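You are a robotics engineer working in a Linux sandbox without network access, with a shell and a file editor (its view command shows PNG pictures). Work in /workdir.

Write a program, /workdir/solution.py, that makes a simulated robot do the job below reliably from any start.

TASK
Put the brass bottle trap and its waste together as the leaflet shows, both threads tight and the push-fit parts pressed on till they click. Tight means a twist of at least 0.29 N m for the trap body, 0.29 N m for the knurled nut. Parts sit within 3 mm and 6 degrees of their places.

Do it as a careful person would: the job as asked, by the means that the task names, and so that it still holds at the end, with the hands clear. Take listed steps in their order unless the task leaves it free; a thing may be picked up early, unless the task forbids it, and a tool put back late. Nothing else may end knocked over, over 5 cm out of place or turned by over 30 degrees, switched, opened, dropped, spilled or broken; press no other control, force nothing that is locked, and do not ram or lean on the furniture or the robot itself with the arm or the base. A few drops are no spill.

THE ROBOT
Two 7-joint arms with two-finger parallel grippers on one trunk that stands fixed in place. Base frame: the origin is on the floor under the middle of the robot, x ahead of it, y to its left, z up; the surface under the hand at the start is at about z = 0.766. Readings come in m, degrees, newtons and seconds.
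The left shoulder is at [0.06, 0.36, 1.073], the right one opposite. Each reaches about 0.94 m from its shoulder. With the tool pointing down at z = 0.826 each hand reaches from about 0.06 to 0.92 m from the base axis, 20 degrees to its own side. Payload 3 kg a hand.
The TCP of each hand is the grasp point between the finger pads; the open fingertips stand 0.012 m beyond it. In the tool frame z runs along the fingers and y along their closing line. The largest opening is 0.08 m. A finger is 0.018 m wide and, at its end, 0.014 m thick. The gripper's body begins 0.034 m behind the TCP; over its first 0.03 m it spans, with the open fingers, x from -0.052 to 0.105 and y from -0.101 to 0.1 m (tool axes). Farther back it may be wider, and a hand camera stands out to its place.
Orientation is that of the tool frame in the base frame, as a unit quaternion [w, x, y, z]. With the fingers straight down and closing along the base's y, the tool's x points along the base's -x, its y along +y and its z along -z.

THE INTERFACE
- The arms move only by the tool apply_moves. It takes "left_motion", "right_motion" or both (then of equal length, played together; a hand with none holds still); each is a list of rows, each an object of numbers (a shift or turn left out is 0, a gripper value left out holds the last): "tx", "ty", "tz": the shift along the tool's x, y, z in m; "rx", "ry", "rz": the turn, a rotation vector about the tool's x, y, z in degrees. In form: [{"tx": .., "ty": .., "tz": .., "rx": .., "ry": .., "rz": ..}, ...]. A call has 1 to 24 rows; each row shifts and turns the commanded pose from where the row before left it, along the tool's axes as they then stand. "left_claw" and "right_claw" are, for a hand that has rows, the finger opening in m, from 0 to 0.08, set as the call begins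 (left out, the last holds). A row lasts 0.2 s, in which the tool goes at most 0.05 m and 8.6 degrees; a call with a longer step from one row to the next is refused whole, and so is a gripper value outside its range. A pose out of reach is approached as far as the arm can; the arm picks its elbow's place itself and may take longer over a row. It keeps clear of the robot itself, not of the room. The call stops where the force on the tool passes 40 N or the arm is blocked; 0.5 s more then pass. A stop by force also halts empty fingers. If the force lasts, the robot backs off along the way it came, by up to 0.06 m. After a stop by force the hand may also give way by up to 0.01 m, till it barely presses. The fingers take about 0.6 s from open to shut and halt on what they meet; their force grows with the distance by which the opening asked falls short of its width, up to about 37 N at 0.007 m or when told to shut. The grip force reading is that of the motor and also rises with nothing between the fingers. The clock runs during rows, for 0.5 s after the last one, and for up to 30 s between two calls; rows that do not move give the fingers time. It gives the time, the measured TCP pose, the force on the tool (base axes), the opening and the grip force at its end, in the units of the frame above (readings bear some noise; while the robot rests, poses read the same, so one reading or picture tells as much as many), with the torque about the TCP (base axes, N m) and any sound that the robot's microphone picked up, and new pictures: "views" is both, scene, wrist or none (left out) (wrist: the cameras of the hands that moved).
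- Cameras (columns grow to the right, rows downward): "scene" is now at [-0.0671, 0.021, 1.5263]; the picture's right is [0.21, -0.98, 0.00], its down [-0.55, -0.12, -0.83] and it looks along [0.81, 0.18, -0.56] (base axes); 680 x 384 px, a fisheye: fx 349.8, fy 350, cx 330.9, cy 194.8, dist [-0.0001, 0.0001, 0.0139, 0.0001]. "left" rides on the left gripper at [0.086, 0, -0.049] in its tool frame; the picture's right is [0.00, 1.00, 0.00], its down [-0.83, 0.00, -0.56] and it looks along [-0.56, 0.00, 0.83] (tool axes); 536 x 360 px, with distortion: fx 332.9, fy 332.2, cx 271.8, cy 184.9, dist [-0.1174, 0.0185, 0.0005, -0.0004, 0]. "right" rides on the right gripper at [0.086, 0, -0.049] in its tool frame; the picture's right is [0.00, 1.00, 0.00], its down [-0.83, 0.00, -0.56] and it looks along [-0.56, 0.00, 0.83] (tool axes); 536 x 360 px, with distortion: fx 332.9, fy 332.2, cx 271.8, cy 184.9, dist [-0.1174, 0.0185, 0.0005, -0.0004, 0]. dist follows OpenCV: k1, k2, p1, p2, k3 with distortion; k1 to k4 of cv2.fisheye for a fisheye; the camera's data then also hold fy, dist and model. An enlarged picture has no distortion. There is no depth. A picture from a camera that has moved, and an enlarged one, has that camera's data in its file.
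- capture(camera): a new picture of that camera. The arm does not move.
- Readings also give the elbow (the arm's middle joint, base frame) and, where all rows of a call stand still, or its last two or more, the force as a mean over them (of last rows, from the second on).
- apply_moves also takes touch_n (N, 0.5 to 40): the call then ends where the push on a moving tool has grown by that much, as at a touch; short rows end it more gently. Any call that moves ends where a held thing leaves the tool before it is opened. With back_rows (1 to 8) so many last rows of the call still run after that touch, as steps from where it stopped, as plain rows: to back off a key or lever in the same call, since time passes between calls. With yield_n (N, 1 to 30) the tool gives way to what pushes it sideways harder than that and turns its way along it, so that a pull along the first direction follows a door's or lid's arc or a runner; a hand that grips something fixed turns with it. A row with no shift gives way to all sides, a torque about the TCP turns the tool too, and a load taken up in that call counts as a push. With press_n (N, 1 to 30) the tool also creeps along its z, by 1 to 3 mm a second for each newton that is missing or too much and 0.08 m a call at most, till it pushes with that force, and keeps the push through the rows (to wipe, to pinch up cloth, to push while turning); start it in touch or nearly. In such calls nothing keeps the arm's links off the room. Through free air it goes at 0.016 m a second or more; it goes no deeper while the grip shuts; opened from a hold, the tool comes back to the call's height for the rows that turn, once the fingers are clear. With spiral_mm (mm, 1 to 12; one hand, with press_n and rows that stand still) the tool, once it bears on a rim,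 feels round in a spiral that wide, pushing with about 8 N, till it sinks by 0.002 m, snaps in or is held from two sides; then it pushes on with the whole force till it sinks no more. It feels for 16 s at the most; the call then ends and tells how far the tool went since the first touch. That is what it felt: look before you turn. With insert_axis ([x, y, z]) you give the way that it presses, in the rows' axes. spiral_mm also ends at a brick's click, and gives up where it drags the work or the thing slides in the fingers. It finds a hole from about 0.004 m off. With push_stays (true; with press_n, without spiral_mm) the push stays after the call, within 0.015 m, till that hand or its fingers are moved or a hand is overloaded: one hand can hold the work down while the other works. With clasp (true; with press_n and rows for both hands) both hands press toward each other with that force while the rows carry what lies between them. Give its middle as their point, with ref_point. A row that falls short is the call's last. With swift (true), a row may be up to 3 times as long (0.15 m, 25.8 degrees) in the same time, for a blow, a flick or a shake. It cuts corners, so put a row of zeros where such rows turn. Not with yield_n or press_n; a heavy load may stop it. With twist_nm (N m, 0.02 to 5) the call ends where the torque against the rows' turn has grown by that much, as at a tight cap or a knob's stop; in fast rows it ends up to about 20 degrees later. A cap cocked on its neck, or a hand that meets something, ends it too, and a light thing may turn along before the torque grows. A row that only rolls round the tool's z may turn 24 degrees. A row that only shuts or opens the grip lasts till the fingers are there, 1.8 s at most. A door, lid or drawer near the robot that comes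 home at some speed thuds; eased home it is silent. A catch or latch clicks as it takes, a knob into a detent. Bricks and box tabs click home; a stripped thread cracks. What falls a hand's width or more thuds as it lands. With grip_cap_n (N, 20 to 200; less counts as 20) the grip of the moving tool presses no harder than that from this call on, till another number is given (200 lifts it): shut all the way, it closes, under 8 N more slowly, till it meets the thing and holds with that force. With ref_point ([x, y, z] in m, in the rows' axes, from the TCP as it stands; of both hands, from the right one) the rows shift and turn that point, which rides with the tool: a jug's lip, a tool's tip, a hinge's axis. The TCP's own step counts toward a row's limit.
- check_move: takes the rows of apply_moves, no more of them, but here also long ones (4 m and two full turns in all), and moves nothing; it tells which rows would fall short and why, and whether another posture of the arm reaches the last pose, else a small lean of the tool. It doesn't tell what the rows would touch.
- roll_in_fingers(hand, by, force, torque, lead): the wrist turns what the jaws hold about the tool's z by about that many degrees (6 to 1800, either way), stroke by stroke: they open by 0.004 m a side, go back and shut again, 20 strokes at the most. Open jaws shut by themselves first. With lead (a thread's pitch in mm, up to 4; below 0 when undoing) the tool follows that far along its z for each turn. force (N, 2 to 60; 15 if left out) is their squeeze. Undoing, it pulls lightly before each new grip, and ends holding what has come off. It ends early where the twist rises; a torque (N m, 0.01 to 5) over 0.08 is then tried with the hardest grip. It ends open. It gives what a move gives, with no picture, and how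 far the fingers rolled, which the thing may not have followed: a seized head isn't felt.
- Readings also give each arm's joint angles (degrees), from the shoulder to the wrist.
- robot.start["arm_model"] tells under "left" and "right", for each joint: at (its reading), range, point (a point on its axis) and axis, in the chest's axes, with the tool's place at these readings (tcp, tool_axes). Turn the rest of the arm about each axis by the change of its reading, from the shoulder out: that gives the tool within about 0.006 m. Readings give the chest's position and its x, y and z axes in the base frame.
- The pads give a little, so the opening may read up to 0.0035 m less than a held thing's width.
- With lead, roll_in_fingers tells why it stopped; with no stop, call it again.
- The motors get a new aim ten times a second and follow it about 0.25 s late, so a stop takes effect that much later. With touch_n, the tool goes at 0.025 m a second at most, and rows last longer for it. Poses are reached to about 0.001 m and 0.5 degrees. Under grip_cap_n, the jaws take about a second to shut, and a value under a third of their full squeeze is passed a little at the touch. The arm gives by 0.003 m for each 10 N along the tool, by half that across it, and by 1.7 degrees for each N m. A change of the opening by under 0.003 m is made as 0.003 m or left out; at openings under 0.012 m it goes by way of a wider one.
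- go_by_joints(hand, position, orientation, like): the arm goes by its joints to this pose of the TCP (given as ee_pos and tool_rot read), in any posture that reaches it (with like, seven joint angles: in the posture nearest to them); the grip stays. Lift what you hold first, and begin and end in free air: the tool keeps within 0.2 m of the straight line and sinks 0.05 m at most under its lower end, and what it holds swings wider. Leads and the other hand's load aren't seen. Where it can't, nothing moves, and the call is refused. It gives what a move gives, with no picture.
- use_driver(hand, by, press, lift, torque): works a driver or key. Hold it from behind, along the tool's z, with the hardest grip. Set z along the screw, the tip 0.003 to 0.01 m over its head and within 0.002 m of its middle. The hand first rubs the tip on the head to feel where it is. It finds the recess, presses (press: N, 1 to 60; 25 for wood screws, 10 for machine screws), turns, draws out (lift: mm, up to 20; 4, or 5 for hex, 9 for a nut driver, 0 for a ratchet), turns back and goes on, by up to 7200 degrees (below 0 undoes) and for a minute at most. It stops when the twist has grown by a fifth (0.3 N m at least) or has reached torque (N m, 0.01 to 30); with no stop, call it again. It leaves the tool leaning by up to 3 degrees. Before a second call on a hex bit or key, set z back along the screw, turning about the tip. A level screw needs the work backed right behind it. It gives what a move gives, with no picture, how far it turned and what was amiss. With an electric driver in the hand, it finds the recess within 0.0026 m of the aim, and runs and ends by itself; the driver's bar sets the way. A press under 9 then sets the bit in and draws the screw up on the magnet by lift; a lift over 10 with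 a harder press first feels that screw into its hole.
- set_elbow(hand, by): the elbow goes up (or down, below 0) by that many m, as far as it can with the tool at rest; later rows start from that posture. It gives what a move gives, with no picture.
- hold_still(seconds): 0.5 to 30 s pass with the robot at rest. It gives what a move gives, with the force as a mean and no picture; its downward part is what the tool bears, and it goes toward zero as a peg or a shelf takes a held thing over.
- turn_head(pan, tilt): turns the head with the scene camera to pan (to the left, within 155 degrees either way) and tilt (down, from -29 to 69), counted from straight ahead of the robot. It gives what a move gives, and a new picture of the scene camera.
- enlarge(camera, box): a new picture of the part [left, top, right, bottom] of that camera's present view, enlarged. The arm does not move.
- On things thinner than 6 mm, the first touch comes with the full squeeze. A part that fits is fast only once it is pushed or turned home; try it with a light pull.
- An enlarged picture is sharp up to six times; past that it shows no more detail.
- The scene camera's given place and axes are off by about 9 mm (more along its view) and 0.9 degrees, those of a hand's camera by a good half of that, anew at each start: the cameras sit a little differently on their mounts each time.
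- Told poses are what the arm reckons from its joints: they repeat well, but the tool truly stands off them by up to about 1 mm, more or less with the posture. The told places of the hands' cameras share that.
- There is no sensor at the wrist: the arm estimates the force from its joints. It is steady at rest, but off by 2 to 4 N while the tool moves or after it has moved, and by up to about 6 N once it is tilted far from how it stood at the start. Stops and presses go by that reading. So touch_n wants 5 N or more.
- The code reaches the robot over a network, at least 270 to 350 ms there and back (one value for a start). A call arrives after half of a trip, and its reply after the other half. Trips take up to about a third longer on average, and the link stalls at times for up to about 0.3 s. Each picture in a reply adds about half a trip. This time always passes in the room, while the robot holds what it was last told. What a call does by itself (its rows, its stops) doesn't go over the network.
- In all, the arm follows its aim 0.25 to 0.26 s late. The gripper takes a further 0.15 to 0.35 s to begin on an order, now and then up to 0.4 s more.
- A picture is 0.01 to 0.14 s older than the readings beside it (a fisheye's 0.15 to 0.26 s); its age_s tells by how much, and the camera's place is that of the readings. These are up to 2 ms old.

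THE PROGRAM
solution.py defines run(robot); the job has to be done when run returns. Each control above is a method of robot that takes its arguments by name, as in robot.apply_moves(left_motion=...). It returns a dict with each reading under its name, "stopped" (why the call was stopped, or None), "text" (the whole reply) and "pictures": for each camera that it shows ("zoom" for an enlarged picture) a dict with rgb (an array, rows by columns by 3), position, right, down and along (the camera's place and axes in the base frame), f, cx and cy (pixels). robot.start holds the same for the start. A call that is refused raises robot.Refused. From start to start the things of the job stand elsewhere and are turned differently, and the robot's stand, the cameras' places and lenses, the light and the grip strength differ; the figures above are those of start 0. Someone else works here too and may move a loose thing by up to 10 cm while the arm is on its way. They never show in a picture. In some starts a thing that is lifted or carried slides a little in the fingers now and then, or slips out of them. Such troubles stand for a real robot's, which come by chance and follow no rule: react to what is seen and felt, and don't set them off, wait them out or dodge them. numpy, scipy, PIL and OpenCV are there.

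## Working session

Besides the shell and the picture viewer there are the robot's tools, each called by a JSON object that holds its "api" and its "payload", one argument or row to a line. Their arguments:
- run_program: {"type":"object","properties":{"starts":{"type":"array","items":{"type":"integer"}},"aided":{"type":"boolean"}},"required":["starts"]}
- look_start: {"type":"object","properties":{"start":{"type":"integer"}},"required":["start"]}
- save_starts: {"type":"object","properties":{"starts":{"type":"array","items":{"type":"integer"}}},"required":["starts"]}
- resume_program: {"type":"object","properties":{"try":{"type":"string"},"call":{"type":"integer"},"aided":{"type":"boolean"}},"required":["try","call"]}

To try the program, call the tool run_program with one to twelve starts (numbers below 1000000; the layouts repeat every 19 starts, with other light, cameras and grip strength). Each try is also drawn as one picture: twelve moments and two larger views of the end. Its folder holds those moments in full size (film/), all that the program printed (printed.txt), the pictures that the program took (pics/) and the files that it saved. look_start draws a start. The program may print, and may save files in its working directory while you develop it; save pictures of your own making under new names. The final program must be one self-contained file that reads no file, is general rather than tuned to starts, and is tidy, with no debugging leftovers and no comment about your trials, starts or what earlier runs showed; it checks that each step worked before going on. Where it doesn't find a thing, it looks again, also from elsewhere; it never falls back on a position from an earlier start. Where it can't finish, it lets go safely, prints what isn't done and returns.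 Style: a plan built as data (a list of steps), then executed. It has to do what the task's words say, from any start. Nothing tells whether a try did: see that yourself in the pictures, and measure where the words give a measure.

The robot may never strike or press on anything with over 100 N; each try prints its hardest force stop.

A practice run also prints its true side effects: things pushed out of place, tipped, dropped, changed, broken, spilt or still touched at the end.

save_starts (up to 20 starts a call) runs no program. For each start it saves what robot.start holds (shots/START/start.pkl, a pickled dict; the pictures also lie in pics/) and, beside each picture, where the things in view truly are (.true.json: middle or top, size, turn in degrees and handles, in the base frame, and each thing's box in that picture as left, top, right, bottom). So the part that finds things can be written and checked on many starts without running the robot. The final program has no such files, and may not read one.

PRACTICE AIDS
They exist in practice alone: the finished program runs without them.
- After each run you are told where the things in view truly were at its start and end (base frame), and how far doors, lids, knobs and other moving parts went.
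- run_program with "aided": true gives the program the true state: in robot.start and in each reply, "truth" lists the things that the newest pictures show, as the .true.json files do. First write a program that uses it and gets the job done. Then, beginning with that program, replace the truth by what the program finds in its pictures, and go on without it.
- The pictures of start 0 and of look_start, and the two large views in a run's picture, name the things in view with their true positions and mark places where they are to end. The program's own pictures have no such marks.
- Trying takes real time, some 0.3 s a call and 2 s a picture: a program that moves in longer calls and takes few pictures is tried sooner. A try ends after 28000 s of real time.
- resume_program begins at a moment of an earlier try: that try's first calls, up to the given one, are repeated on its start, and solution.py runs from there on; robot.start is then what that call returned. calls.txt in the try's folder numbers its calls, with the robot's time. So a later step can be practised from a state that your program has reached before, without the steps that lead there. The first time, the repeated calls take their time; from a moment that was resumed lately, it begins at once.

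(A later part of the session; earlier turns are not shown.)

{"api": "run_program", "payload": {
  "starts": [0,10,7,3,1,2,5,9,14,12],
  "aided": true
}}

```text
start 0: the program ran to its end; ended at 66 s after 41 calls; force stops 0; side effects: none; picture: runs/016_start0/film.png
truly, at the start (base frame, m): black seal middle [0.528, 0.26, 0.785], turned -90.0 degrees; inlet tube middle [0.758, 0.235, 0.83], turned -90.0 degrees; blue washer middle [0.605, 0.27, 0.786], turned -90.0 degrees; white seal middle [0.533, -0.09, 0.786], turned -90.0 degrees; hair catcher middle [0.618, 0.01, 0.793], turned -90.0 degrees; trap body middle [0.683, 0.274, 0.808], turned -90.0 degrees; knurled nut middle [0.62, -0.065, 0.784], turned -90.0 degrees; waste body middle [0.533, 0.0, 0.8], turned -90.0 degrees; waste flange middle [0.533, -0.18, 0.784], turned -90.0 degrees; waste dome middle [0.62, -0.155, 0.783], turned -90.0 degrees; bottle trap leaflet middle [0.735, -0.035, 0.923], turned -90.0 degrees; lid middle [0.6, 0.46, 0.814], turned -90.0 degrees; wad of toilet paper middle [0.53, 0.388, 0.783], turned 8.0 degrees; wad of toilet paper middle [0.624, 0.378, 0.785], turned 121.0 degrees; bottle trap board middle [0.638, 0.045, 0.779], turned -90.0 degrees; face cream jar middle [0.6, 0.46, 0.791], turned -90.0 degrees
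truly, at the end (base frame, m): black seal middle [0.583, 0.125, 0.851], turned -91.0 degrees; inlet tube middle [0.758, 0.235, 0.83], turned -90.0 degrees; blue washer middle [0.605, 0.27, 0.786], turned -90.0 degrees; white seal middle [0.533, -0.09, 0.786], turned -90.0 degrees; hair catcher middle [0.618, 0.01, 0.793], turned -90.0 degrees; trap body middle [0.664, 0.25, 0.808], turned -91.0 degrees; knurled nut middle [0.62, -0.065, 0.784], turned -90.0 degrees; waste body middle [0.533, 0.0, 0.8], turned -90.0 degrees; waste flange middle [0.533, -0.18, 0.784], turned -90.0 degrees; waste dome middle [0.62, -0.155, 0.783], turned -90.0 degrees; wad of toilet paper middle [0.624, 0.378, 0.785], turned 121.0 degrees; measuring jug middle [0.855, 0.345, 0.838], turned -94.0 degrees; lid middle [0.6, 0.46, 0.814], turned -90.0 degrees; wad of toilet paper middle [0.53, 0.388, 0.783], turned 8.0 degrees; trap bottle middle [0.583, 0.125, 0.816], turned -90.0 degrees; face cream jar middle [0.6, 0.46, 0.791], turned -90.0 degrees
5  
 l 33.8 [0.5283, 0.2588, 0.8799] e [0.3, -0.9, -0.6] [-0.1, -0.0, 0.0] F [-0.5, 0.4, 0.4] M [-0.01, -0.08, 0.06] w 0.0155  
 l 36.3 [0.5287, 0.2359, 0.8208] e [0.7, -0.2, 0.3] [-0.1, -0.0, 0.0] F [-0.7, -1.0, -1.1] M [0.06, -0.02, 0.08] w 0.0155  
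down l 40.0 [0.5287, 0.2358, 0.7983] e [0.7, -0.3, 0.0] [0.0, 0.0, 0.0] F [1.1, -0.5, 0.2] M [0.08, 0.1, 0.08] w 0.0155 row 14 (left hand): the force on the tool changed by as much as was asked; the  
grip l 42.6 [0.5287, 0.2358, 0.7983] e [0.7, -0.3, 0.0] [-0.1, -0.0, 0.0] F [1.0, -0.6, 0.1] M [0.08, 0.08, 0.09] w 0.0049  
lift l 44.3 [0.5279, 0.2359, 0.9047] e [-0.1, -0.2, -0.3] [0.0, 0.1, -0.1] F [1.7, -2.0, -1.9] M [0.22, 0.2, -0.02] w 0.0049  
 l 46.1 [0.5841, 0.1004, 0.9047] e [0.4, -0.4, -0.3] [0.0, 0.0, 0.0] F [-0.1, -0.9, 0.3] M [0.11, -0.02, -0.06] w 0.0049  
 l 47.3 [0.5839, 0.1006, 0.9033] e [0.2, -0.2, 0.3] [-0.1, -0.0, 0.0] F [0.6, -1.9, 1.3] M [0.2, 0.03, -0.08] w 0.0049  
 l 49.3 [0.584, 0.1005, 0.8757] e [0.3, -0.3, -0.3] [-0.1, -0.0, 0.0] F [0.2, -2.2, 0.6] M [0.24, -0.08, 0.04] w 0.0049  
neck l 52.3 [0.5842, 0.1004, 0.8701] e [0.5, -0.4, 0.0] [-0.1, -0.0, 0.0] F [-0.2, -1.8, 1.0] M [0.21, -0.09, 0.03] w 0.0049 row 11 (left hand): the force on the tool changed by as much as was asked; the  
open l 54.2 [0.5842, 0.1004, 0.8701] e [0.5, -0.4, 0.0] [-0.1, -0.0, 0.0] F [0.1, -1.7, 0.9] M [0.17, -0.07, 0.03] w 0.0139  
 l 55.7 [0.5838, 0.1006, 0.9406] e [0.1, -0.2, 0.5] [-0.1, -0.0, -0.1] F [-1.5, -0.5, -2.1] M [0.12, -0.17, 0.06] w 0.0139  
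TRUTH [('black seal', [0.583, 0.125, 0.851], -92.0, 14, [0.839, 0.862])]
 l 58.0 [0.6838, 0.2896, 0.9399] e [0.8, 0.4, -0.2] [-0.2, 0.1, 0.1] F [0.1, -2.8, 0.6] M [0.25, 0.01, -0.05] w 0.0604  
 l 59.2 [0.6827, 0.2893, 0.9213] e [-0.3, 0.1, -0.2] [0.0, 0.0, 0.2] F [0.5, -0.3, 1.0] M [0.04, 0.08, 0.04] w 0.0604  
 l 61.0 [0.6832, 0.2892, 0.8621] e [0.2, 0.0, 0.6] [0.0, 0.0, 0.2] F [-1.5, -0.6, -0.8] M [0.02, -0.17, -0.04] w 0.0604  
down l 62.7 [0.6834, 0.2894, 0.8532] e [0.4, 0.2, 0.0] [-0.1, -0.0, 0.2] F [-0.4, 1.2, 0.7] M [-0.12, -0.04, -0.03] w 0.0604 row 4 (left hand): the force on the tool changed by as much as was asked; the c 
grip l 64.1 [0.6833, 0.2893, 0.8532] e [0.3, 0.1, 0.0] [0.0, 0.1, 0.2] F [0.1, 0.6, 0.5] M [-0.08, -0.01, -0.03] w 0.0  
lift l 65.7 [0.6828, 0.2891, 0.9542] e [-0.2, -0.1, -0.8] [0.0, 0.0, 0.2] F [0.9, -1.5, -0.4] M [0.14, -0.02, 0.02] w 0.0  
TRUTH [('trap body', [0.664, 0.25, 0.808], -91.0, 0, [0.775, 0.841])]
lost trap body

start 10: the program ran to its end; ended at 592 s after 325 calls; force stops 0; side effects: none; picture: runs/016_start10/film.png
truly, at the start (base frame, m): black seal middle [0.528, 0.21, 0.785], turned -90.0 degrees; inlet tube middle [0.758, 0.185, 0.83], turned -90.0 degrees; blue washer middle [0.605, 0.22, 0.786], turned -90.0 degrees; white seal middle [0.533, -0.14, 0.786], turned -90.0 degrees; hair catcher middle [0.618, -0.04, 0.793], turned -90.0 degrees; trap body middle [0.683, 0.224, 0.808], turned -90.0 degrees; knurled nut middle [0.62, -0.115, 0.784], turned -90.0 degrees; waste body middle [0.533, -0.05, 0.8], turned -90.0 degrees; waste flange middle [0.533, -0.23, 0.784], turned -90.0 degrees; waste dome middle [0.62, -0.205, 0.783], turned -90.0 degrees; bottle trap leaflet middle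 [0.735, -0.085, 0.923], turned -90.0 degrees; bottle trap board middle [0.638, -0.005, 0.779], turned -90.0 degrees; trap bottle middle [0.583, 0.075, 0.816], turned -90.0 degrees; wad of toilet paper middle [0.53, 0.338, 0.783], turned 8.0 degrees; lid middle [0.6, 0.41, 0.814], turned -90.0 degrees; wad of toilet paper middle [0.624, 0.328, 0.785], turned 121.0 degrees
truly, at the end (base frame, m): black seal middle [0.584, 0.075, 0.843], turned -96.0 degrees; inlet tube middle [0.584, 0.075, 0.923], turned 21.0 degrees; blue washer middle [0.584, 0.074, 0.915], turned 19.0 degrees; white seal middle [0.584, 0.075, 1.009], turned -90.0 degrees; hair catcher middle [0.618, -0.04, 0.793], turned -90.0 degrees; trap body middle [0.58, 0.059, 0.879], turned -101.0 degrees; knurled nut middle [0.583, 0.075, 0.912], turned 10.0 degrees; waste body middle [0.584, 0.075, 0.987], turned -90.0 degrees; waste flange middle [0.584, 0.075, 1.009], turned -90.0 degrees; waste dome middle [0.62, -0.205, 0.783], turned -90.0 degrees; bottle trap leaflet middle [0.745, -0.086, 0.923], turned -92.0 degrees; bottle trap board middle [0.638, -0.005, 0.779], turned -90.0 degrees; trap bottle middle [0.583, 0.075, 0.816], turned -90.0 degrees; wad of toilet paper middle [0.53, 0.338, 0.783], turned 8.0 degrees; lid middle [0.6, 0.41, 0.814], turned -90.0 degrees; toothbrush middle [0.52, 0.48, 0.774], turned 92.0 degrees
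05] w 0.0723  
down r 555.9 [0.5339, -0.2319, 0.7967] e [0.9, -1.6, 0.2] [0.1, -0.1, 0.0] F [0.3, -0.3, 0.5] M [0.03, 0.17, -0.01] w 0.0723  
grip r 557.8 [0.5337, -0.2314, 0.7966] e [0.7, -1.1, 0.1] [-0.0, -0.1, 0.1] F [0.4, -0.5, 0.4] M [0.09, 0.18, -0.01] w 0.0566  
lift r 560.5 [0.5335, -0.2321, 1.0618] e [0.5, -1.8, 0.2] [0.0, 0.0, 0.0] F [-0.7, -1.3, -2.7] M [0.1, 0.09, -0.03] w 0.0566  
 r 563.5 [0.5846, 0.0728, 1.0624] e [0.9, -0.8, 0.8] [-0.0, -0.1, -0.0] F [-1.0, -0.3, -1.2] M [-0.15, -0.1, -0.02] w 0.0566  
 r 564.7 [0.5847, 0.0725, 1.0585] e [1.0, -1.1, 0.3] [-0.0, -0.1, -0.0] F [-1.5, -0.3, -1.2] M [-0.18, -0.15, 0.03] w 0.0566  
 r 566.5 [0.5847, 0.0727, 1.0318] e [1.0, -0.9, 0.6] [-0.0, -0.1, 0.1] F [-0.8, -1.0, -0.5] M [-0.12, -0.04, 0.14] w 0.0566  
flange r 570.6 [0.5849, 0.0728, 1.0232] e [1.2, -0.8, 0.0] [0.2, -0.2, 0.0] F [-1.3, 0.7, 0.1] M [-0.16, -0.12, 0.02] w 0.0566 row 16 (right hand): the force on the tool changed by as much as was asked; the 
push r 575.4 [0.5851, 0.0742, 1.0187] e [1.4, 0.6, 15.5] [0.2, -1.0, 0.1] F [-2.3, 0.2, 24.8] M [-0.33, 0.0, -0.03] w 0.0566  ['heard: snap']
open r 578.1 [0.585, 0.0741, 1.0187] e [1.3, 0.5, 15.5] [0.2, -0.9, 0.1] F [-0.4, 0.3, 0.2] M [-0.3, 0.05, 0.0] w 0.0725  
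 r 579.5 [0.5845, 0.0721, 1.0529] e [0.8, -1.5, -0.3] [-0.2, 0.0, 0.1] F [-1.3, 0.3, -0.5] M [-0.22, 0.01, -0.08] w 0.0725  
TRUTH [('waste flange', [0.584, 0.075, 1.009], -90.0, 0, [1.0, 1.018])]
 r 581.3 [0.5839, -0.0273, 1.0532] e [0.2, -0.9, -0.0] [-0.1, -0.1, 0.2] F [-0.7, 0.6, -0.4] M [-0.23, -0.13, -0.12] w 0.0725  
 r 582.8 [0.6191, -0.0419, 1.0527] e [1.1, -1.6, -0.5] [-0.2, 0.0, 0.1] F [-1.3, 0.1, -1.8] M [-0.11, -0.1, -0.04] w 0.0355  
 r 584.6 [0.6189, -0.042, 0.8879] e [0.9, -1.7, -0.1] [-0.2, 0.0, 0.1] F [-0.7, 0.4, 0.1] M [-0.08, 0.0, -0.11] w 0.0355  
 r 586.3 [0.62, -0.0425, 0.8279] e [2.0, -2.2, -0.1] [-0.0, 0.1, -0.1] F [-0.4, -3.1, 1.0] M [0.13, -0.1, -0.05] w 0.0355  
down r 587.6 [0.6199, -0.0423, 0.8264] e [1.9, -2.0, 0.0] [0.3, 0.2, -0.2] F [-0.7, -0.8, -1.0] M [-0.1, -0.21, -0.12] w 0.0355 row 3 (right hand): the force on the tool changed by as much as was asked; the  
grip r 589.0 [0.62, -0.0426, 0.8266] e [2.0, -2.3, 0.2] [0.0, -0.1, -0.3] F [0.8, -2.0, 0.0] M [0.03, -0.04, -0.17] w 0.0  
lift r 591.6 [0.6186, -0.0415, 1.0763] e [0.6, -1.2, -0.3] [-0.1, -0.1, 0.1] F [0.3, -0.3, -1.7] M [-0.17, 0.13, 0.05] w 0.0  
TRUTH [('hair catcher', [0.618, -0.04, 0.793], -90.0, 0, [0.775, 0.811])]
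lost hair catcher

start 7: the program ran to its end; ended at 179 s after 91 calls; force stops 1, the hardest at 40 N; side effects: none; picture: runs/016_start7/film.png
truly, at the start (base frame, m): black seal middle [0.528, 0.16, 0.785], turned -90.0 degrees; inlet tube middle [0.758, 0.135, 0.83], turned -90.0 degrees; blue washer middle [0.605, 0.17, 0.786], turned -90.0 degrees; white seal middle [0.533, -0.19, 0.786], turned -90.0 degrees; hair catcher middle [0.618, -0.09, 0.793], turned -90.0 degrees; trap body middle [0.683, 0.174, 0.808], turned -90.0 degrees; knurled nut middle [0.62, -0.165, 0.784], turned -90.0 degrees; waste body middle [0.533, -0.1, 0.8], turned -90.0 degrees; waste flange middle [0.533, -0.28, 0.784], turned -90.0 degrees; waste dome middle [0.62, -0.255, 0.783], turned -90.0 degrees; wad of toilet paper middle [0.624, 0.278, 0.785], turned 121.0 degrees; lid middle [0.6, 0.36, 0.814], turned -90.0 degrees; bottle trap leaflet middle [0.735, -0.135, 0.923], turned -90.0 degrees; wad of toilet paper middle [0.53, 0.288, 0.783], turned 8.0 degrees; face cream jar middle [0.6, 0.36, 0.791], turned -90.0 degrees; measuring jug middle [0.855, 0.245, 0.838], turned -94.0 degrees
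truly, at the end (base frame, m): black seal middle [0.583, 0.026, 0.843], turned -90.0 degrees; inlet tube middle [0.758, 0.135, 0.83], turned -90.0 degrees; blue washer middle [0.605, 0.17, 0.786], turned -90.0 degrees; white seal middle [0.533, -0.19, 0.786], turned -90.0 degrees; hair catcher middle [0.618, -0.09, 0.793], turned -90.0 degrees; trap body middle [0.568, 0.029, 0.879], turned 167.0 degrees; knurled nut middle [0.62, -0.165, 0.784], turned -90.0 degrees; waste body middle [0.533, -0.1, 0.8], turned -90.0 degrees; waste flange middle [0.533, -0.28, 0.784], turned -90.0 degrees; waste dome middle [0.62, -0.255, 0.783], turned -90.0 degrees; measuring jug middle [0.855, 0.245, 0.838], turned -94.0 degrees; tooth glass middle [0.875, 0.08, 0.812], turned -90.0 degrees; bottle trap leaflet middle [0.737, -0.135, 0.923], turned -91.0 degrees; bud vase middle [0.89, -0.03, 0.841], turned -90.0 degrees; wad of toilet paper middle [0.624, 0.278, 0.785], turned 121.0 degrees; trap bottle middle [0.583, 0.025, 0.816], turned -90.0 degrees
0.16, 0.22, -0.13] w 0.04  
turn5 l 152.9 [0.5829, 0.0249, 0.9179] e [0.0, 0.0, 0.0] [0.0, 0.0, 0.0] F [0.1, 0.6, -0.3] M [-0.2, 0.11, -0.18] w 0.04 row 12 (left hand): the torque grew by the amount asked; the commanded pose is  
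total 1187.1500907759144
TRUTH [('trap body', [0.567, 0.028, 0.879], 170.0, 0, [0.846, 0.912])]
open l 155.0 [0.5829, 0.0249, 0.9179] e [0.0, 0.0, 0.0] [-0.0, 0.0, 0.1] F [-0.3, 0.8, -0.3] M [-0.14, 0.04, -0.13] w 0.05  
grip l 157.0 [0.5829, 0.0249, 0.9179] e [0.0, 0.0, 0.0] [-0.0, 0.0, 0.1] F [-0.2, 0.7, -0.3] M [-0.14, 0.04, -0.14] w 0.04  
fine l 158.4 [0.5829, 0.0249, 0.9179] e [-0.0, -0.0, 0.0] [0.0, -0.0, 0.7] F [-0.7, 0.4, -0.2] M [-0.18, -0.06, 0.08] w 0.04  
fine l 159.9 [0.5829, 0.0249, 0.9179] e [-0.0, -0.0, 0.0] [0.0, -0.0, 0.6] F [-0.8, -0.1, -0.2] M [-0.05, 0.0, 0.19] w 0.04  
fine l 161.4 [0.5829, 0.0249, 0.9179] e [-0.0, -0.0, 0.0] [0.0, -0.0, 0.7] F [-0.9, -0.1, -0.2] M [-0.06, 0.03, 0.25] w 0.04  
open l 162.7 [0.5829, 0.0249, 0.9179] e [-0.0, -0.0, 0.0] [0.0, -0.0, 0.2] F [-0.6, -0.1, -0.3] M [-0.11, -0.03, -0.02] w 0.05  
 l 164.2 [0.583, 0.0257, 0.9879] e [0.1, 0.8, 0.0] [0.0, -0.0, 0.2] F [-0.1, 0.4, 0.3] M [-0.04, 0.12, -0.2] w 0.05  
TRUTH [('trap body', [0.568, 0.029, 0.879], 167.0, 0, [0.846, 0.912])]
 l 166.0 [0.5824, 0.0246, 0.9874] e [-0.5, -0.3, -0.5] [0.0, -0.1, 0.2] F [-0.8, 0.3, 0.1] M [-0.09, 0.05, -0.07] w 0.05  
 l 167.9 [0.6317, 0.1443, 1.0001] e [-1.3, -0.4, 0.1] [-0.1, -0.2, -0.1] F [1.3, -0.9, 0.4] M [-0.02, 0.45, -0.1] w 0.05  
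 l 169.4 [0.7568, 0.1351, 0.9996] e [-1.2, 0.4, -0.4] [-0.0, 0.2, 0.2] F [-1.2, -0.5, 0.3] M [0.08, 0.13, -0.3] w 0.05  
 l 170.9 [0.7569, 0.1355, 0.9468] e [-1.1, 0.8, -0.2] [-0.1, -0.1, 0.3] F [0.2, -1.1, 0.2] M [0.18, 0.19, -0.15] w 0.05  
 l 172.8 [0.7563, 0.135, 0.9267] e [0.0, 0.0, 0.0] [0.0, 0.0, 0.0] F [0.0, -0.4, 0.0] M [0.06, 0.28, -0.16] w 0.05 row 2 (left hand): the force on the tool passed its limit at 40 N (the readings 
down l 174.2 [0.7564, 0.1354, 0.9206] e [-0.1, 0.4, -0.0] [-0.1, -0.1, 0.3] F [1.3, -0.6, -0.2] M [0.02, 0.46, -0.09] w 0.05 row 3 (left hand): the force on the tool changed by as much as was asked; the c 
grip l 176.1 [0.7565, 0.1355, 0.9209] e [0.0, 0.5, 0.3] [-0.1, -0.1, 0.3] F [1.5, -0.7, -0.4] M [0.03, 0.44, -0.1] w 0.0  
lift l 177.8 [0.7586, 0.1347, 1.0358] e [0.6, -0.0, 0.8] [-0.1, 0.1, 0.3] F [-0.1, -1.4, -0.9] M [0.11, 0.17, -0.29] w 0.0  
TRUTH [('inlet tube', [0.758, 0.135, 0.83], -90.0, 0, [0.775, 0.885])]
lost inlet tube

start 3: the program ran to its end; ended at 377 s after 209 calls; force stops 5, the hardest at 58 N; side effects: none; picture: runs/016_start3/film.png
truly, at the start (base frame, m): black seal middle [0.528, 0.11, 0.785], turned -90.0 degrees; inlet tube middle [0.758, 0.085, 0.83], turned -90.0 degrees; blue washer middle [0.605, 0.12, 0.786], turned -90.0 degrees; white seal middle [0.533, -0.24, 0.786], turned -90.0 degrees; hair catcher middle [0.618, -0.14, 0.793], turned -90.0 degrees; trap body middle [0.683, 0.124, 0.808], turned -90.0 degrees; knurled nut middle [0.62, -0.215, 0.784], turned -90.0 degrees; waste body middle [0.533, -0.15, 0.8], turned -90.0 degrees; waste flange middle [0.533, -0.33, 0.784], turned -90.0 degrees; waste dome middle [0.62, -0.305, 0.783], turned -90.0 degrees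; wad of toilet paper middle [0.624, 0.228, 0.785], turned 121.0 degrees; lid middle [0.6, 0.31, 0.814], turned -90.0 degrees; wad of toilet paper middle [0.53, 0.238, 0.783], turned 8.0 degrees; face cream jar middle [0.6, 0.31, 0.791], turned -90.0 degrees; bottle trap leaflet middle [0.735, -0.185, 0.923], turned -90.0 degrees; measuring jug middle [0.855, 0.195, 0.838], turned -94.0 degrees
truly, at the end (base frame, m): black seal middle [0.583, -0.025, 0.843], turned -90.0 degrees; inlet tube middle [0.583, -0.025, 0.923], turned -90.0 degrees; blue washer middle [0.584, -0.025, 0.958], turned -136.0 degrees; white seal middle [0.577, -0.031, 0.98], turned -86.0 degrees; hair catcher middle [0.618, -0.14, 0.793], turned -90.0 degrees; trap body middle [0.589, -0.04, 0.879], turned -68.0 degrees; knurled nut middle [0.582, -0.028, 0.968], turned -147.0 degrees; waste body middle [0.556, -0.192, 0.8], turned 42.0 degrees; waste flange middle [0.578, -0.03, 0.993], turned -69.0 degrees; waste dome middle [0.62, -0.305, 0.783], turned -90.0 degrees; trap bottle middle [0.583, -0.025, 0.816], turned -90.0 degrees; bottle trap leaflet middle [0.745, -0.186, 0.923], turned -93.0 degrees; bottle trap board middle [0.638, -0.105, 0.779], turned -90.0 degrees; wad of toilet paper middle [0.624, 0.228, 0.785], turned 121.0 degrees; wad of toilet paper middle [0.53, 0.238, 0.783], turned 8.0 degrees; lid middle [0.6, 0.31, 0.814], turned -90.0 degrees
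7964] e [-1.4, 1.0, -0.1] [0.1, 0.0, 0.0] F [-0.9, -0.6, 0.9] M [0.05, -0.17, 0.0] w 0.0722  
grip r 343.1 [0.5314, -0.3292, 0.7966] e [-1.6, 1.1, 0.1] [0.1, 0.0, 0.0] F [-0.6, -0.3, 0.6] M [0.06, -0.04, -0.03] w 0.0566  
lift r 345.9 [0.5324, -0.3291, 1.0916] e [-0.6, 1.2, -0.6] [0.1, 0.1, 0.0] F [0.6, 0.3, -2.5] M [0.04, 0.15, 0.04] w 0.0566  
 r 348.9 [0.5819, -0.0238, 1.0925] e [0.5, 0.4, 0.3] [-0.1, -0.0, -0.0] F [-1.0, 0.7, -2.1] M [-0.03, 0.05, -0.06] w 0.0566  
 r 350.1 [0.5824, -0.0226, 1.0902] e [1.0, 1.6, 1.4] [0.6, -0.1, 0.1] F [-2.5, 0.2, 3.5] M [0.14, -0.14, 0.1] w 0.0566  
 r 352.2 [0.5846, -0.0197, 1.0757] e [3.2, 4.5, 13.9] [4.4, -1.8, 0.5] F [-4.4, -0.6, 29.0] M [2.25, -0.67, 0.23] w 0.0566  
flange r 355.3 [0.585, -0.0177, 1.0707] e [0.0, 0.0, 0.0] [0.0, 0.0, 0.0] F [-5.1, 0.4, 1.0] M [0.07, -0.31, 0.39] w 0.0566 row 12 (left hand): the force on the tool passed its limit at 41 N (the reading 
push r 360.1 [0.5879, -0.0156, 1.0607] e [2.9, 2.1, 10.0] [2.9, -1.3, 0.2] F [-3.3, -0.7, 18.6] M [1.51, -0.37, 0.22] w 0.0566  
open r 361.9 [0.588, -0.0155, 1.0608] e [3.0, 2.2, 10.1] [2.9, -1.1, 0.2] F [-3.3, -0.8, 19.2] M [1.48, -0.42, 0.21] w 0.0718  
 r 363.4 [0.5866, -0.0184, 1.1007] e [1.6, -0.7, -0.0] [0.0, 0.2, -0.2] F [1.1, 1.3, -0.8] M [-0.08, 0.07, -0.17] w 0.0718  
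TRUTH [('waste flange', [0.589, -0.02, 0.997], -86.0, 32, [0.969, 1.025])]
 r 365.3 [0.5863, -0.1194, 1.1005] e [1.3, -1.7, -0.2] [0.1, 0.1, -0.2] F [0.0, 0.4, 0.2] M [0.06, 0.09, 0.1] w 0.0718  
 r 366.8 [0.6194, -0.141, 1.1001] e [1.4, -0.7, -0.6] [0.2, -0.1, -0.3] F [0.0, 1.5, -1.1] M [-0.19, 0.14, -0.1] w 0.0348  
 r 368.8 [0.6188, -0.1409, 0.8881] e [0.8, -0.6, 0.1] [0.3, -0.0, -0.3] F [-0.7, 0.7, -0.6] M [-0.05, 0.12, -0.01] w 0.0348  
 r 370.6 [0.62, -0.1399, 0.8566] e [0.0, 0.0, 0.0] [0.0, 0.0, 0.0] F [-1.5, 2.6, 0.6] M [-0.2, -0.11, 0.0] w 0.0348 row 2 (right hand): the force on the tool passed its limit at 40 N (the reading 
down r 371.9 [0.6202, -0.1396, 0.8562] e [0.2, 0.3, -0.0] [0.7, -0.0, -0.1] F [-0.2, 0.2, 0.4] M [0.02, 0.05, 0.09] w 0.0348 row 2 (right hand): the force on the tool changed by as much as was asked; the  
grip r 373.5 [0.6203, -0.1406, 0.8565] e [0.3, -0.7, 0.3] [0.6, -0.1, -0.1] F [-0.6, 0.9, -1.1] M [-0.07, 0.02, 0.12] w 0.0  
lift r 376.1 [0.6181, -0.1422, 1.1078] e [0.1, -1.9, 0.6] [0.6, -0.1, -0.1] F [0.1, -0.3, -1.4] M [0.0, -0.01, -0.09] w 0.0  
TRUTH [('hair catcher', [0.618, -0.14, 0.793], -90.0, 0, [0.775, 0.811])]
lost hair catcher

start 1: the program ran to its end; ended at 177 s after 126 calls; force stops 0; side effects: trap waste was dropped, not set down; trap plug was dropped, not set down; trap flange was dropped, not set down; trap nut was dropped, not set down; picture: runs/016_start1/film.png
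truly, at the start (base frame, m): black seal middle [0.528, 0.21, 0.785], turned -90.0 degrees; inlet tube middle [0.758, 0.185, 0.83], turned -90.0 degrees; blue washer middle [0.605, 0.22, 0.786], turned -90.0 degrees; white seal middle [0.533, -0.14, 0.786], turned -90.0 degrees; hair catcher middle [0.432, 0.1, 0.777], turned 178.0 degrees; trap body middle [0.683, 0.224, 0.808], turned -90.0 degrees; knurled nut middle [0.62, -0.115, 0.784], turned -90.0 degrees; waste body middle [0.533, -0.05, 0.8], turned -90.0 degrees; waste flange middle [0.533, -0.23, 0.784], turned -90.0 degrees; waste dome middle [0.62, -0.205, 0.783], turned -90.0 degrees; wad of toilet paper middle [0.53, 0.338, 0.783], turned 8.0 degrees; wad of toilet paper middle [0.624, 0.328, 0.785], turned 121.0 degrees; lid middle [0.6, 0.41, 0.814], turned -90.0 degrees; trap bottle middle [0.583, 0.075, 0.816], turned -90.0 degrees; face cream jar middle [0.6, 0.41, 0.791], turned -90.0 degrees; bottle trap leaflet middle [0.735, -0.085, 0.923], turned -90.0 degrees
truly, at the end (base frame, m): black seal middle [0.527, 0.21, 0.785], turned -90.0 degrees; inlet tube middle [0.758, 0.185, 0.83], turned -90.0 degrees; blue washer middle [0.605, 0.22, 0.786], turned -90.0 degrees; white seal middle [0.532, -0.139, 0.786], turned -90.0 degrees; hair catcher middle [0.432, 0.1, 0.777], turned 178.0 degrees; trap body middle [0.683, 0.224, 0.808], turned -90.0 degrees; knurled nut middle [0.62, -0.115, 0.784], turned -90.0 degrees; waste body middle [0.533, -0.05, 0.8], turned -90.0 degrees; waste flange middle [0.533, -0.23, 0.784], turned -90.0 degrees; waste dome middle [0.62, -0.205, 0.783], turned -90.0 degrees; wad of toilet paper middle [0.53, 0.338, 0.783], turned 8.0 degrees; toothbrush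 middle [0.52, 0.48, 0.774], turned 92.0 degrees; lid middle [0.6, 0.41, 0.814], turned -90.0 degrees; face cream jar middle [0.6, 0.41, 0.791], turned -90.0 degrees; wad of toilet paper middle [0.624, 0.328, 0.785], turned 121.0 degrees; nail brush middle [0.62, 0.56, 0.783], turned -100.0 degrees
truly, parts that move: top centre drawer slides from 0 (shut) to 420 (open) mm: 0 at the start, 0 to 0 on the way, 0 at the end
1] F [-1.7, -0.5, 1.5] M [0.07, -0.15, -0.01] w 0.0724  
 r 141.0 [0.5328, -0.2302, 0.8166] e [-0.2, 0.1, 0.1] [-0.0, 0.2, -0.1] F [0.1, -0.7, 0.9] M [-0.04, -0.03, -0.04] w 0.0724  
down r 142.8 [0.5329, -0.2301, 0.7966] e [-0.1, 0.2, 0.1] [0.1, 0.1, -0.1] F [0.0, -1.5, 1.6] M [0.07, -0.13, 0.14] w 0.0724  
grip r 144.8 [0.5328, -0.2301, 0.7967] e [-0.2, 0.2, 0.2] [-0.0, 0.1, -0.1] F [0.0, -0.7, 1.5] M [0.01, -0.11, 0.07] w 0.0566  
lift r 146.4 [0.5332, -0.2301, 0.916] e [0.2, 0.2, -0.5] [0.1, 0.2, -0.1] F [2.7, -0.4, -1.8] M [0.16, 0.21, -0.09] w 0.0566  
open r 147.8 [0.5327, -0.2301, 0.9163] e [-0.3, 0.2, -0.2] [-0.0, 0.1, -0.1] F [2.1, -0.2, 0.1] M [0.03, 0.19, -0.15] w 0.0796  ['heard: thud']
 r 149.4 [0.5327, -0.2301, 0.9163] e [-0.3, 0.2, -0.2] [-0.0, 0.1, -0.1] F [2.1, -0.3, 0.1] M [0.04, 0.18, -0.14] w 0.0796  
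TRUTH [('waste flange', [0.533, -0.23, 0.784], -90.0, 0, [0.775, 0.793])]
 r 152.8 [0.4316, 0.1003, 0.9505] e [-0.4, 0.3, 0.5] [-0.2, 0.1, -0.2] F [-0.3, -0.3, 0.5] M [0.13, -0.23, -0.03] w 0.0796  
 r 154.5 [0.4326, 0.1005, 0.857] e [0.6, 0.5, -0.0] [-0.0, 0.1, -0.1] F [-1.7, -0.3, 1.1] M [-0.06, -0.1, -0.05] w 0.0796  
 r 156.1 [0.4324, 0.0996, 0.9469] e [0.4, -0.4, -0.1] [0.1, 0.1, -0.1] F [0.0, 0.9, -0.8] M [-0.08, -0.11, -0.04] w 0.0796  
 r 159.3 [0.6198, -0.2045, 0.9471] e [-0.2, 0.8, 0.1] [-0.0, 0.1, -0.1] F [0.0, -1.7, -0.6] M [0.12, -0.15, -0.11] w 0.0697  
 r 161.5 [0.6201, -0.2055, 0.8722] e [0.1, -0.2, 0.2] [-0.0, 0.1, -0.1] F [-0.8, 0.2, 1.4] M [-0.22, -0.16, -0.1] w 0.0697  
 r 163.2 [0.6198, -0.2056, 0.8126] e [-0.2, -0.3, 0.6] [-0.0, 0.2, -0.1] F [-1.8, -0.3, 1.3] M [0.13, -0.2, 0.0] w 0.0697  
down r 165.0 [0.6196, -0.2052, 0.7918] e [-0.4, 0.1, -0.2] [-0.0, 0.1, -0.1] F [-1.1, -0.4, 2.3] M [0.13, -0.14, 0.18] w 0.0697  
grip r 166.9 [0.6196, -0.2053, 0.7919] e [-0.4, 0.0, -0.1] [-0.0, 0.1, -0.1] F [-1.3, -0.3, 1.5] M [0.13, -0.21, 0.12] w 0.053  
lift r 168.8 [0.6197, -0.2056, 0.9121] e [-0.3, -0.3, 0.1] [0.1, 0.2, -0.1] F [-0.5, -1.2, 0.4] M [0.06, -0.12, -0.09] w 0.053  
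open r 170.2 [0.6197, -0.2052, 0.9124] e [-0.3, 0.1, 0.4] [0.1, 0.1, -0.1] F [-0.6, -1.5, 1.8] M [0.1, -0.19, -0.12] w 0.08  ['heard: thud']
 r 171.9 [0.6197, -0.2052, 0.9123] e [-0.3, 0.1, 0.3] [0.1, 0.1, -0.1] F [-0.7, -1.6, 1.7] M [0.1, -0.2, -0.13] w 0.08  
TRUTH [('waste dome', [0.62, -0.205, 0.783], -90.0, 0, [0.775, 0.792])]
 r 175.3 [0.36, -0.3697, 1.0798] e [-0.0, 0.3, -0.2] [0.2, -0.2, -0.1] F [0.7, -0.2, 2.4] M [0.05, 0.15, -0.08] w 0.08

start 2: the program ran to its end; ended at 189 s after 134 calls; force stops 0; side effects: trap flange was dropped, not set down; trap body was dropped, not set down; trap waste was dropped, not set down; trap nut was dropped, not set down; picture: runs/016_start2/film.png
truly, at the start (base frame, m): black seal middle [0.528, 0.26, 0.785], turned -90.0 degrees; inlet tube middle [0.428, 0.088, 0.782], turned -89.0 degrees; blue washer middle [0.605, 0.27, 0.786], turned -90.0 degrees; white seal middle [0.533, -0.09, 0.786], turned -90.0 degrees; hair catcher middle [0.618, 0.01, 0.793], turned -90.0 degrees; trap body middle [0.683, 0.274, 0.808], turned -90.0 degrees; knurled nut middle [0.62, -0.065, 0.784], turned -90.0 degrees; waste body middle [0.533, 0.0, 0.8], turned -90.0 degrees; waste flange middle [0.533, -0.18, 0.784], turned -90.0 degrees; waste dome middle [0.62, -0.155, 0.783], turned -90.0 degrees; trap bottle middle [0.583, 0.125, 0.816], turned -90.0 degrees; wad of toilet paper middle [0.53, 0.388, 0.783], turned 8.0 degrees; bottle trap leaflet middle [0.735, -0.035, 0.923], turned -90.0 degrees; wad of toilet paper middle [0.624, 0.378, 0.785], turned 121.0 degrees; lid middle [0.6, 0.46, 0.814], turned -90.0 degrees; bottle trap board middle [0.638, 0.045, 0.779], turned -90.0 degrees
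truly, at the end (base frame, m): black seal middle [0.528, 0.258, 0.786], turned -91.0 degrees; inlet tube middle [0.428, 0.088, 0.782], turned 130.0 degrees; blue washer middle [0.605, 0.27, 0.786], turned -90.0 degrees; white seal middle [0.533, -0.09, 0.786], turned -90.0 degrees; hair catcher middle [0.618, 0.01, 0.793], turned -90.0 degrees; trap body middle [0.683, 0.272, 0.808], turned -90.0 degrees; knurled nut middle [0.62, -0.065, 0.784], turned -90.0 degrees; waste body middle [0.533, 0.0, 0.8], turned -90.0 degrees; waste flange middle [0.533, -0.18, 0.784], turned -90.0 degrees; waste dome middle [0.623, -0.131, 0.783], turned -99.0 degrees; wad of toilet paper middle [0.53, 0.388, 0.783], turned 8.0 degrees; lid middle [0.6, 0.46, 0.814], turned -90.0 degrees; toothbrush middle [0.52, 0.53, 0.774], turned 92.0 degrees; face cream jar middle [0.6, 0.46, 0.791], turned -90.0 degrees; wad of toilet paper middle [0.624, 0.378, 0.785], turned 121.0 degrees; nail brush middle [0.62, 0.61, 0.783], turned -100.0 degrees
[('waste flange', [0.533, -0.18, 0.784], -90.0, 0, [0.775, 0.793])]
 r 155.5 [0.6183, 0.0098, 0.9156] e [0.3, 0.1, -0.9] [-0.3, 0.3, 0.2] F [0.6, -1.4, 1.0] M [0.15, 0.03, -0.1] w 0.0348  
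 r 156.8 [0.6183, 0.0101, 0.888] e [0.3, 0.4, -0.0] [-0.1, 0.1, 0.2] F [-0.4, -0.3, 1.5] M [0.08, -0.19, 0.07] w 0.0348  
 r 158.6 [0.6186, 0.0097, 0.8284] e [0.6, 0.0, 0.4] [-0.1, 0.1, 0.2] F [0.7, -0.1, 1.6] M [-0.05, 0.01, -0.09] w 0.0348  
down r 160.4 [0.6181, 0.0105, 0.8077] e [0.1, 0.8, -0.3] [-0.1, 0.1, 0.2] F [-0.8, -0.3, 0.7] M [0.01, -0.13, 0.04] w 0.0348  
grip r 162.1 [0.6183, 0.0103, 0.8078] e [0.3, 0.6, -0.2] [-0.1, 0.1, 0.2] F [-0.8, -0.3, 0.7] M [0.0, -0.12, 0.04] w 0.011  
lift r 163.8 [0.6185, 0.01, 0.9282] e [0.5, 0.3, 0.2] [-0.1, 0.1, 0.2] F [-1.0, -1.6, 1.0] M [0.05, -0.17, -0.18] w 0.011  
open r 165.6 [0.6184, 0.0103, 0.9281] e [0.4, 0.6, 0.1] [-0.1, 0.1, 0.2] F [-1.2, -1.4, 1.2] M [0.06, -0.17, -0.17] w 0.0801  ['heard: thud']
 r 167.3 [0.6184, 0.0103, 0.9281] e [0.4, 0.6, 0.1] [-0.1, 0.1, 0.2] F [-1.1, -1.4, 1.2] M [0.06, -0.18, -0.17] w 0.0801  
TRUTH [('hair catcher', [0.618, 0.01, 0.793], -90.0, 0, [0.775, 0.811])]
 r 170.1 [0.6199, -0.1547, 0.9277] e [-0.1, 0.6, -0.3] [0.1, -0.0, 0.3] F [-0.6, -0.4, 0.9] M [0.0, -0.15, -0.09] w 0.07  
 r 171.5 [0.6205, -0.1543, 0.8718] e [0.5, 1.0, -0.2] [-0.1, 0.1, 0.2] F [0.1, -1.9, 0.8] M [0.16, 0.02, 0.13] w 0.07  
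 r 173.3 [0.62, -0.155, 0.8123] e [0.0, 0.3, 0.3] [-0.1, 0.1, 0.2] F [-0.2, -1.9, 1.7] M [0.09, 0.02, -0.05] w 0.07  
down r 175.1 [0.6201, -0.1539, 0.7921] e [0.1, 1.4, 0.1] [-0.1, 0.1, 0.2] F [-0.4, -0.4, 1.4] M [-0.06, -0.12, -0.05] w 0.07  
grip r 177.1 [0.6202, -0.1547, 0.7919] e [0.2, 0.6, -0.1] [-0.1, 0.1, 0.2] F [-1.0, -1.0, 1.3] M [0.05, -0.14, -0.07] w 0.0528  
lift r 179.0 [0.6204, -0.1544, 0.912] e [0.0, 0.0, 0.0] [0.0, 0.0, 0.0] F [0.7, -0.7, 0.9] M [0.04, 0.01, -0.08] w 0.0429 row 4 (right hand): the held thing left the tool; the commanded pose is now the 
TRUTH [('waste dome', [0.623, -0.131, 0.783], -99.0, 0, [0.775, 0.792])]
lost waste dome
open r 181.2 [0.6205, -0.1545, 0.9122] e [0.1, -0.1, 0.2] [0.1, -0.1, 0.0] F [1.1, -1.0, 0.8] M [0.09, 0.05, -0.07] w 0.0801  
 r 182.8 [0.6205, -0.1545, 0.9122] e [0.1, -0.1, 0.2] [0.1, -0.1, 0.0] F [1.1, -1.0, 0.8] M [0.09, 0.05, -0.07] w 0.0801  
TRUTH [('waste dome', [0.623, -0.131, 0.783], -99.0, 0, [0.775, 0.792])]
 r 186.6 [0.3601, -0.3693, 1.079] e [0.1, 0.7, -1.0] [0.1, -0.2, 0.2] F [0.8, -0.7, 0.9] M [0.03, 0.13, 0.04] w 0.0801

start 5: the program ran to its end; ended at 193 s after 135 calls; force stops 0; side effects: trap waste was dropped, not set down; trap nut was dropped, not set down; trap body was dropped, not set down; picture: runs/016_start5/film.png
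truly, at the start (base frame, m): black seal middle [0.628, 0.16, 0.785], turned -90.0 degrees; inlet tube middle [0.858, 0.135, 0.83], turned -90.0 degrees; blue washer middle [0.705, 0.17, 0.786], turned -90.0 degrees; white seal middle [0.633, -0.19, 0.786], turned -90.0 degrees; hair catcher middle [0.718, -0.09, 0.793], turned -90.0 degrees; trap body middle [0.783, 0.174, 0.808], turned -90.0 degrees; knurled nut middle [0.72, -0.165, 0.784], turned -90.0 degrees; waste body middle [0.633, -0.1, 0.8], turned -90.0 degrees; waste flange middle [0.633, -0.28, 0.784], turned -90.0 degrees; waste dome middle [0.72, -0.255, 0.783], turned -90.0 degrees; wad of toilet paper middle [0.63, 0.288, 0.783], turned 8.0 degrees; lid middle [0.7, 0.36, 0.814], turned -90.0 degrees; wad of toilet paper middle [0.724, 0.278, 0.785], turned 121.0 degrees; face cream jar middle [0.7, 0.36, 0.791], turned -90.0 degrees; toothbrush middle [0.62, 0.43, 0.774], turned 92.0 degrees; trap bottle middle [0.683, 0.025, 0.816], turned -90.0 degrees
truly, at the end (base frame, m): black seal middle [0.629, 0.158, 0.787], turned -90.0 degrees; inlet tube middle [0.858, 0.135, 0.83], turned -90.0 degrees; blue washer middle [0.706, 0.17, 0.786], turned -89.0 degrees; white seal middle [0.633, -0.19, 0.786], turned -91.0 degrees; hair catcher middle [0.718, -0.092, 0.793], turned -90.0 degrees; trap body middle [0.783, 0.174, 0.808], turned -90.0 degrees; knurled nut middle [0.72, -0.166, 0.784], turned -90.0 degrees; waste body middle [0.633, -0.1, 0.8], turned -90.0 degrees; waste flange middle [0.632, -0.28, 0.784], turned -90.0 degrees; waste dome middle [0.724, -0.272, 0.783], turned -107.0 degrees; toothbrush middle [0.62, 0.43, 0.774], turned 92.0 degrees; wad of toilet paper middle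 [0.63, 0.288, 0.783], turned 8.0 degrees; lid middle [0.7, 0.36, 0.814], turned -90.0 degrees
waste flange', [0.632, -0.28, 0.784], -90.0, 0, [0.775, 0.793])]
 r 159.2 [0.7185, -0.0901, 0.9458] e [0.5, 0.2, -0.2] [-0.2, 0.3, -0.1] F [-0.8, -1.4, 0.5] M [0.11, -0.05, 0.01] w 0.0355  
 r 160.6 [0.7187, -0.0899, 0.8872] e [0.7, 0.4, -0.8] [-0.1, 0.2, -0.1] F [0.1, -1.6, 0.9] M [0.43, -0.06, -0.07] w 0.0355  
 r 162.3 [0.7192, -0.09, 0.8281] e [1.2, 0.3, 0.1] [-0.1, 0.1, 0.0] F [-0.1, 0.7, -0.1] M [0.01, 0.03, -0.06] w 0.0355  
down r 164.2 [0.7178, -0.0902, 0.808] e [-0.2, 0.1, 0.0] [-0.1, 0.2, 0.0] F [0.0, 0.3, 1.3] M [0.12, 0.08, 0.0] w 0.0355  
grip r 165.6 [0.7181, -0.0904, 0.8084] e [0.1, -0.1, 0.4] [-0.1, 0.1, -0.1] F [0.4, 0.0, 2.1] M [0.21, 0.16, 0.01] w 0.0112  
lift r 167.6 [0.7182, -0.0908, 0.9577] e [0.2, -0.5, -0.3] [-0.1, 0.2, -0.1] F [1.2, -1.0, 0.3] M [0.32, 0.15, -0.29] w 0.0109  
open r 169.7 [0.7182, -0.0904, 0.9578] e [0.2, -0.1, -0.2] [-0.1, 0.1, -0.1] F [1.0, -1.0, 0.8] M [0.33, 0.12, -0.29] w 0.08  ['heard: thud']
 r 171.3 [0.7182, -0.0904, 0.9578] e [0.2, -0.1, -0.2] [-0.1, 0.2, -0.1] F [1.0, -1.1, 0.8] M [0.33, 0.11, -0.28] w 0.08  
TRUTH [('hair catcher', [0.718, -0.092, 0.793], -90.0, 0, [0.775, 0.811])]
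 r 173.9 [0.72, -0.2544, 0.9581] e [-0.0, 0.9, 0.1] [0.1, 0.1, -0.0] F [1.2, 1.1, -0.4] M [-0.06, 0.25, -0.05] w 0.0701  
 r 175.4 [0.7201, -0.2552, 0.8719] e [0.1, 0.1, -0.1] [-0.1, 0.2, 0.0] F [-0.7, -0.2, 0.0] M [0.03, 0.03, -0.11] w 0.0701  
 r 177.1 [0.7204, -0.2553, 0.812] e [0.4, 0.0, 0.0] [-0.1, 0.2, -0.1] F [3.0, 0.3, 0.3] M [0.2, 0.32, -0.24] w 0.0701  
down r 179.0 [0.7207, -0.255, 0.7912] e [0.7, 0.3, -0.8] [-0.1, 0.2, -0.1] F [0.1, 0.2, 1.1] M [0.14, -0.07, 0.04] w 0.0701  
grip r 181.0 [0.7204, -0.2549, 0.792] e [0.4, 0.4, 0.0] [-0.0, 0.1, -0.1] F [0.2, 0.2, 0.4] M [0.09, 0.05, -0.04] w 0.0531  
lift r 183.4 [0.7199, -0.2553, 0.9414] e [0.0, 0.0, 0.0] [0.0, 0.0, 0.0] F [1.2, 1.1, -2.3] M [0.11, 0.02, 0.02] w 0.0 row 6 (right hand): the held thing left the tool; the commanded pose is now the 
TRUTH [('waste dome', [0.724, -0.272, 0.783], -107.0, 0, [0.775, 0.792])]
lost waste dome
open r 185.7 [0.7197, -0.2549, 0.9415] e [-0.2, 0.4, 0.1] [0.0, 0.0, 0.0] F [1.4, 0.8, -2.2] M [0.14, 0.07, 0.09] w 0.08  
 r 187.3 [0.7197, -0.2549, 0.9415] e [-0.2, 0.4, 0.1] [0.0, 0.0, 0.0] F [1.4, 0.8, -2.2] M [0.14, 0.07, 0.09] w 0.08  
TRUTH [('waste dome', [0.724, -0.272, 0.783], -107.0, 0, [0.775, 0.792])]
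 r 190.9 [0.3599, -0.3698, 1.0799] e [-0.1, 0.2, -0.1] [0.2, -0.3, -0.0] F [1.9, 0.9, -0.6] M [0.02, 0.35, -0.09] w 0.08

start 9: the program ran to its end; ended at 200 s after 133 calls; force stops 0; side effects: trap nut was dropped, not set down; trap plug was dropped, not set down; trap waste was dropped, not set down; trap body was dropped, not set down; trap flange was dropped, not set down; picture: runs/016_start9/film.png
truly, at the start (base frame, m): black seal middle [0.628, 0.21, 0.785], turned -90.0 degrees; inlet tube middle [0.858, 0.185, 0.83], turned -90.0 degrees; blue washer middle [0.705, 0.22, 0.786], turned -90.0 degrees; white seal middle [0.633, -0.14, 0.786], turned -90.0 degrees; hair catcher middle [0.718, -0.04, 0.793], turned -90.0 degrees; trap body middle [0.783, 0.224, 0.808], turned -90.0 degrees; knurled nut middle [0.72, -0.115, 0.784], turned -90.0 degrees; waste body middle [0.633, -0.05, 0.8], turned -90.0 degrees; waste flange middle [0.633, -0.23, 0.784], turned -90.0 degrees; waste dome middle [0.72, -0.205, 0.783], turned -90.0 degrees; wad of toilet paper middle [0.63, 0.338, 0.783], turned 8.0 degrees; lid middle [0.7, 0.41, 0.814], turned -90.0 degrees; wad of toilet paper middle [0.724, 0.328, 0.785], turned 121.0 degrees; face cream jar middle [0.7, 0.41, 0.791], turned -90.0 degrees; toothbrush middle [0.62, 0.48, 0.774], turned 92.0 degrees; bottle trap leaflet middle [0.835, -0.085, 0.923], turned -90.0 degrees
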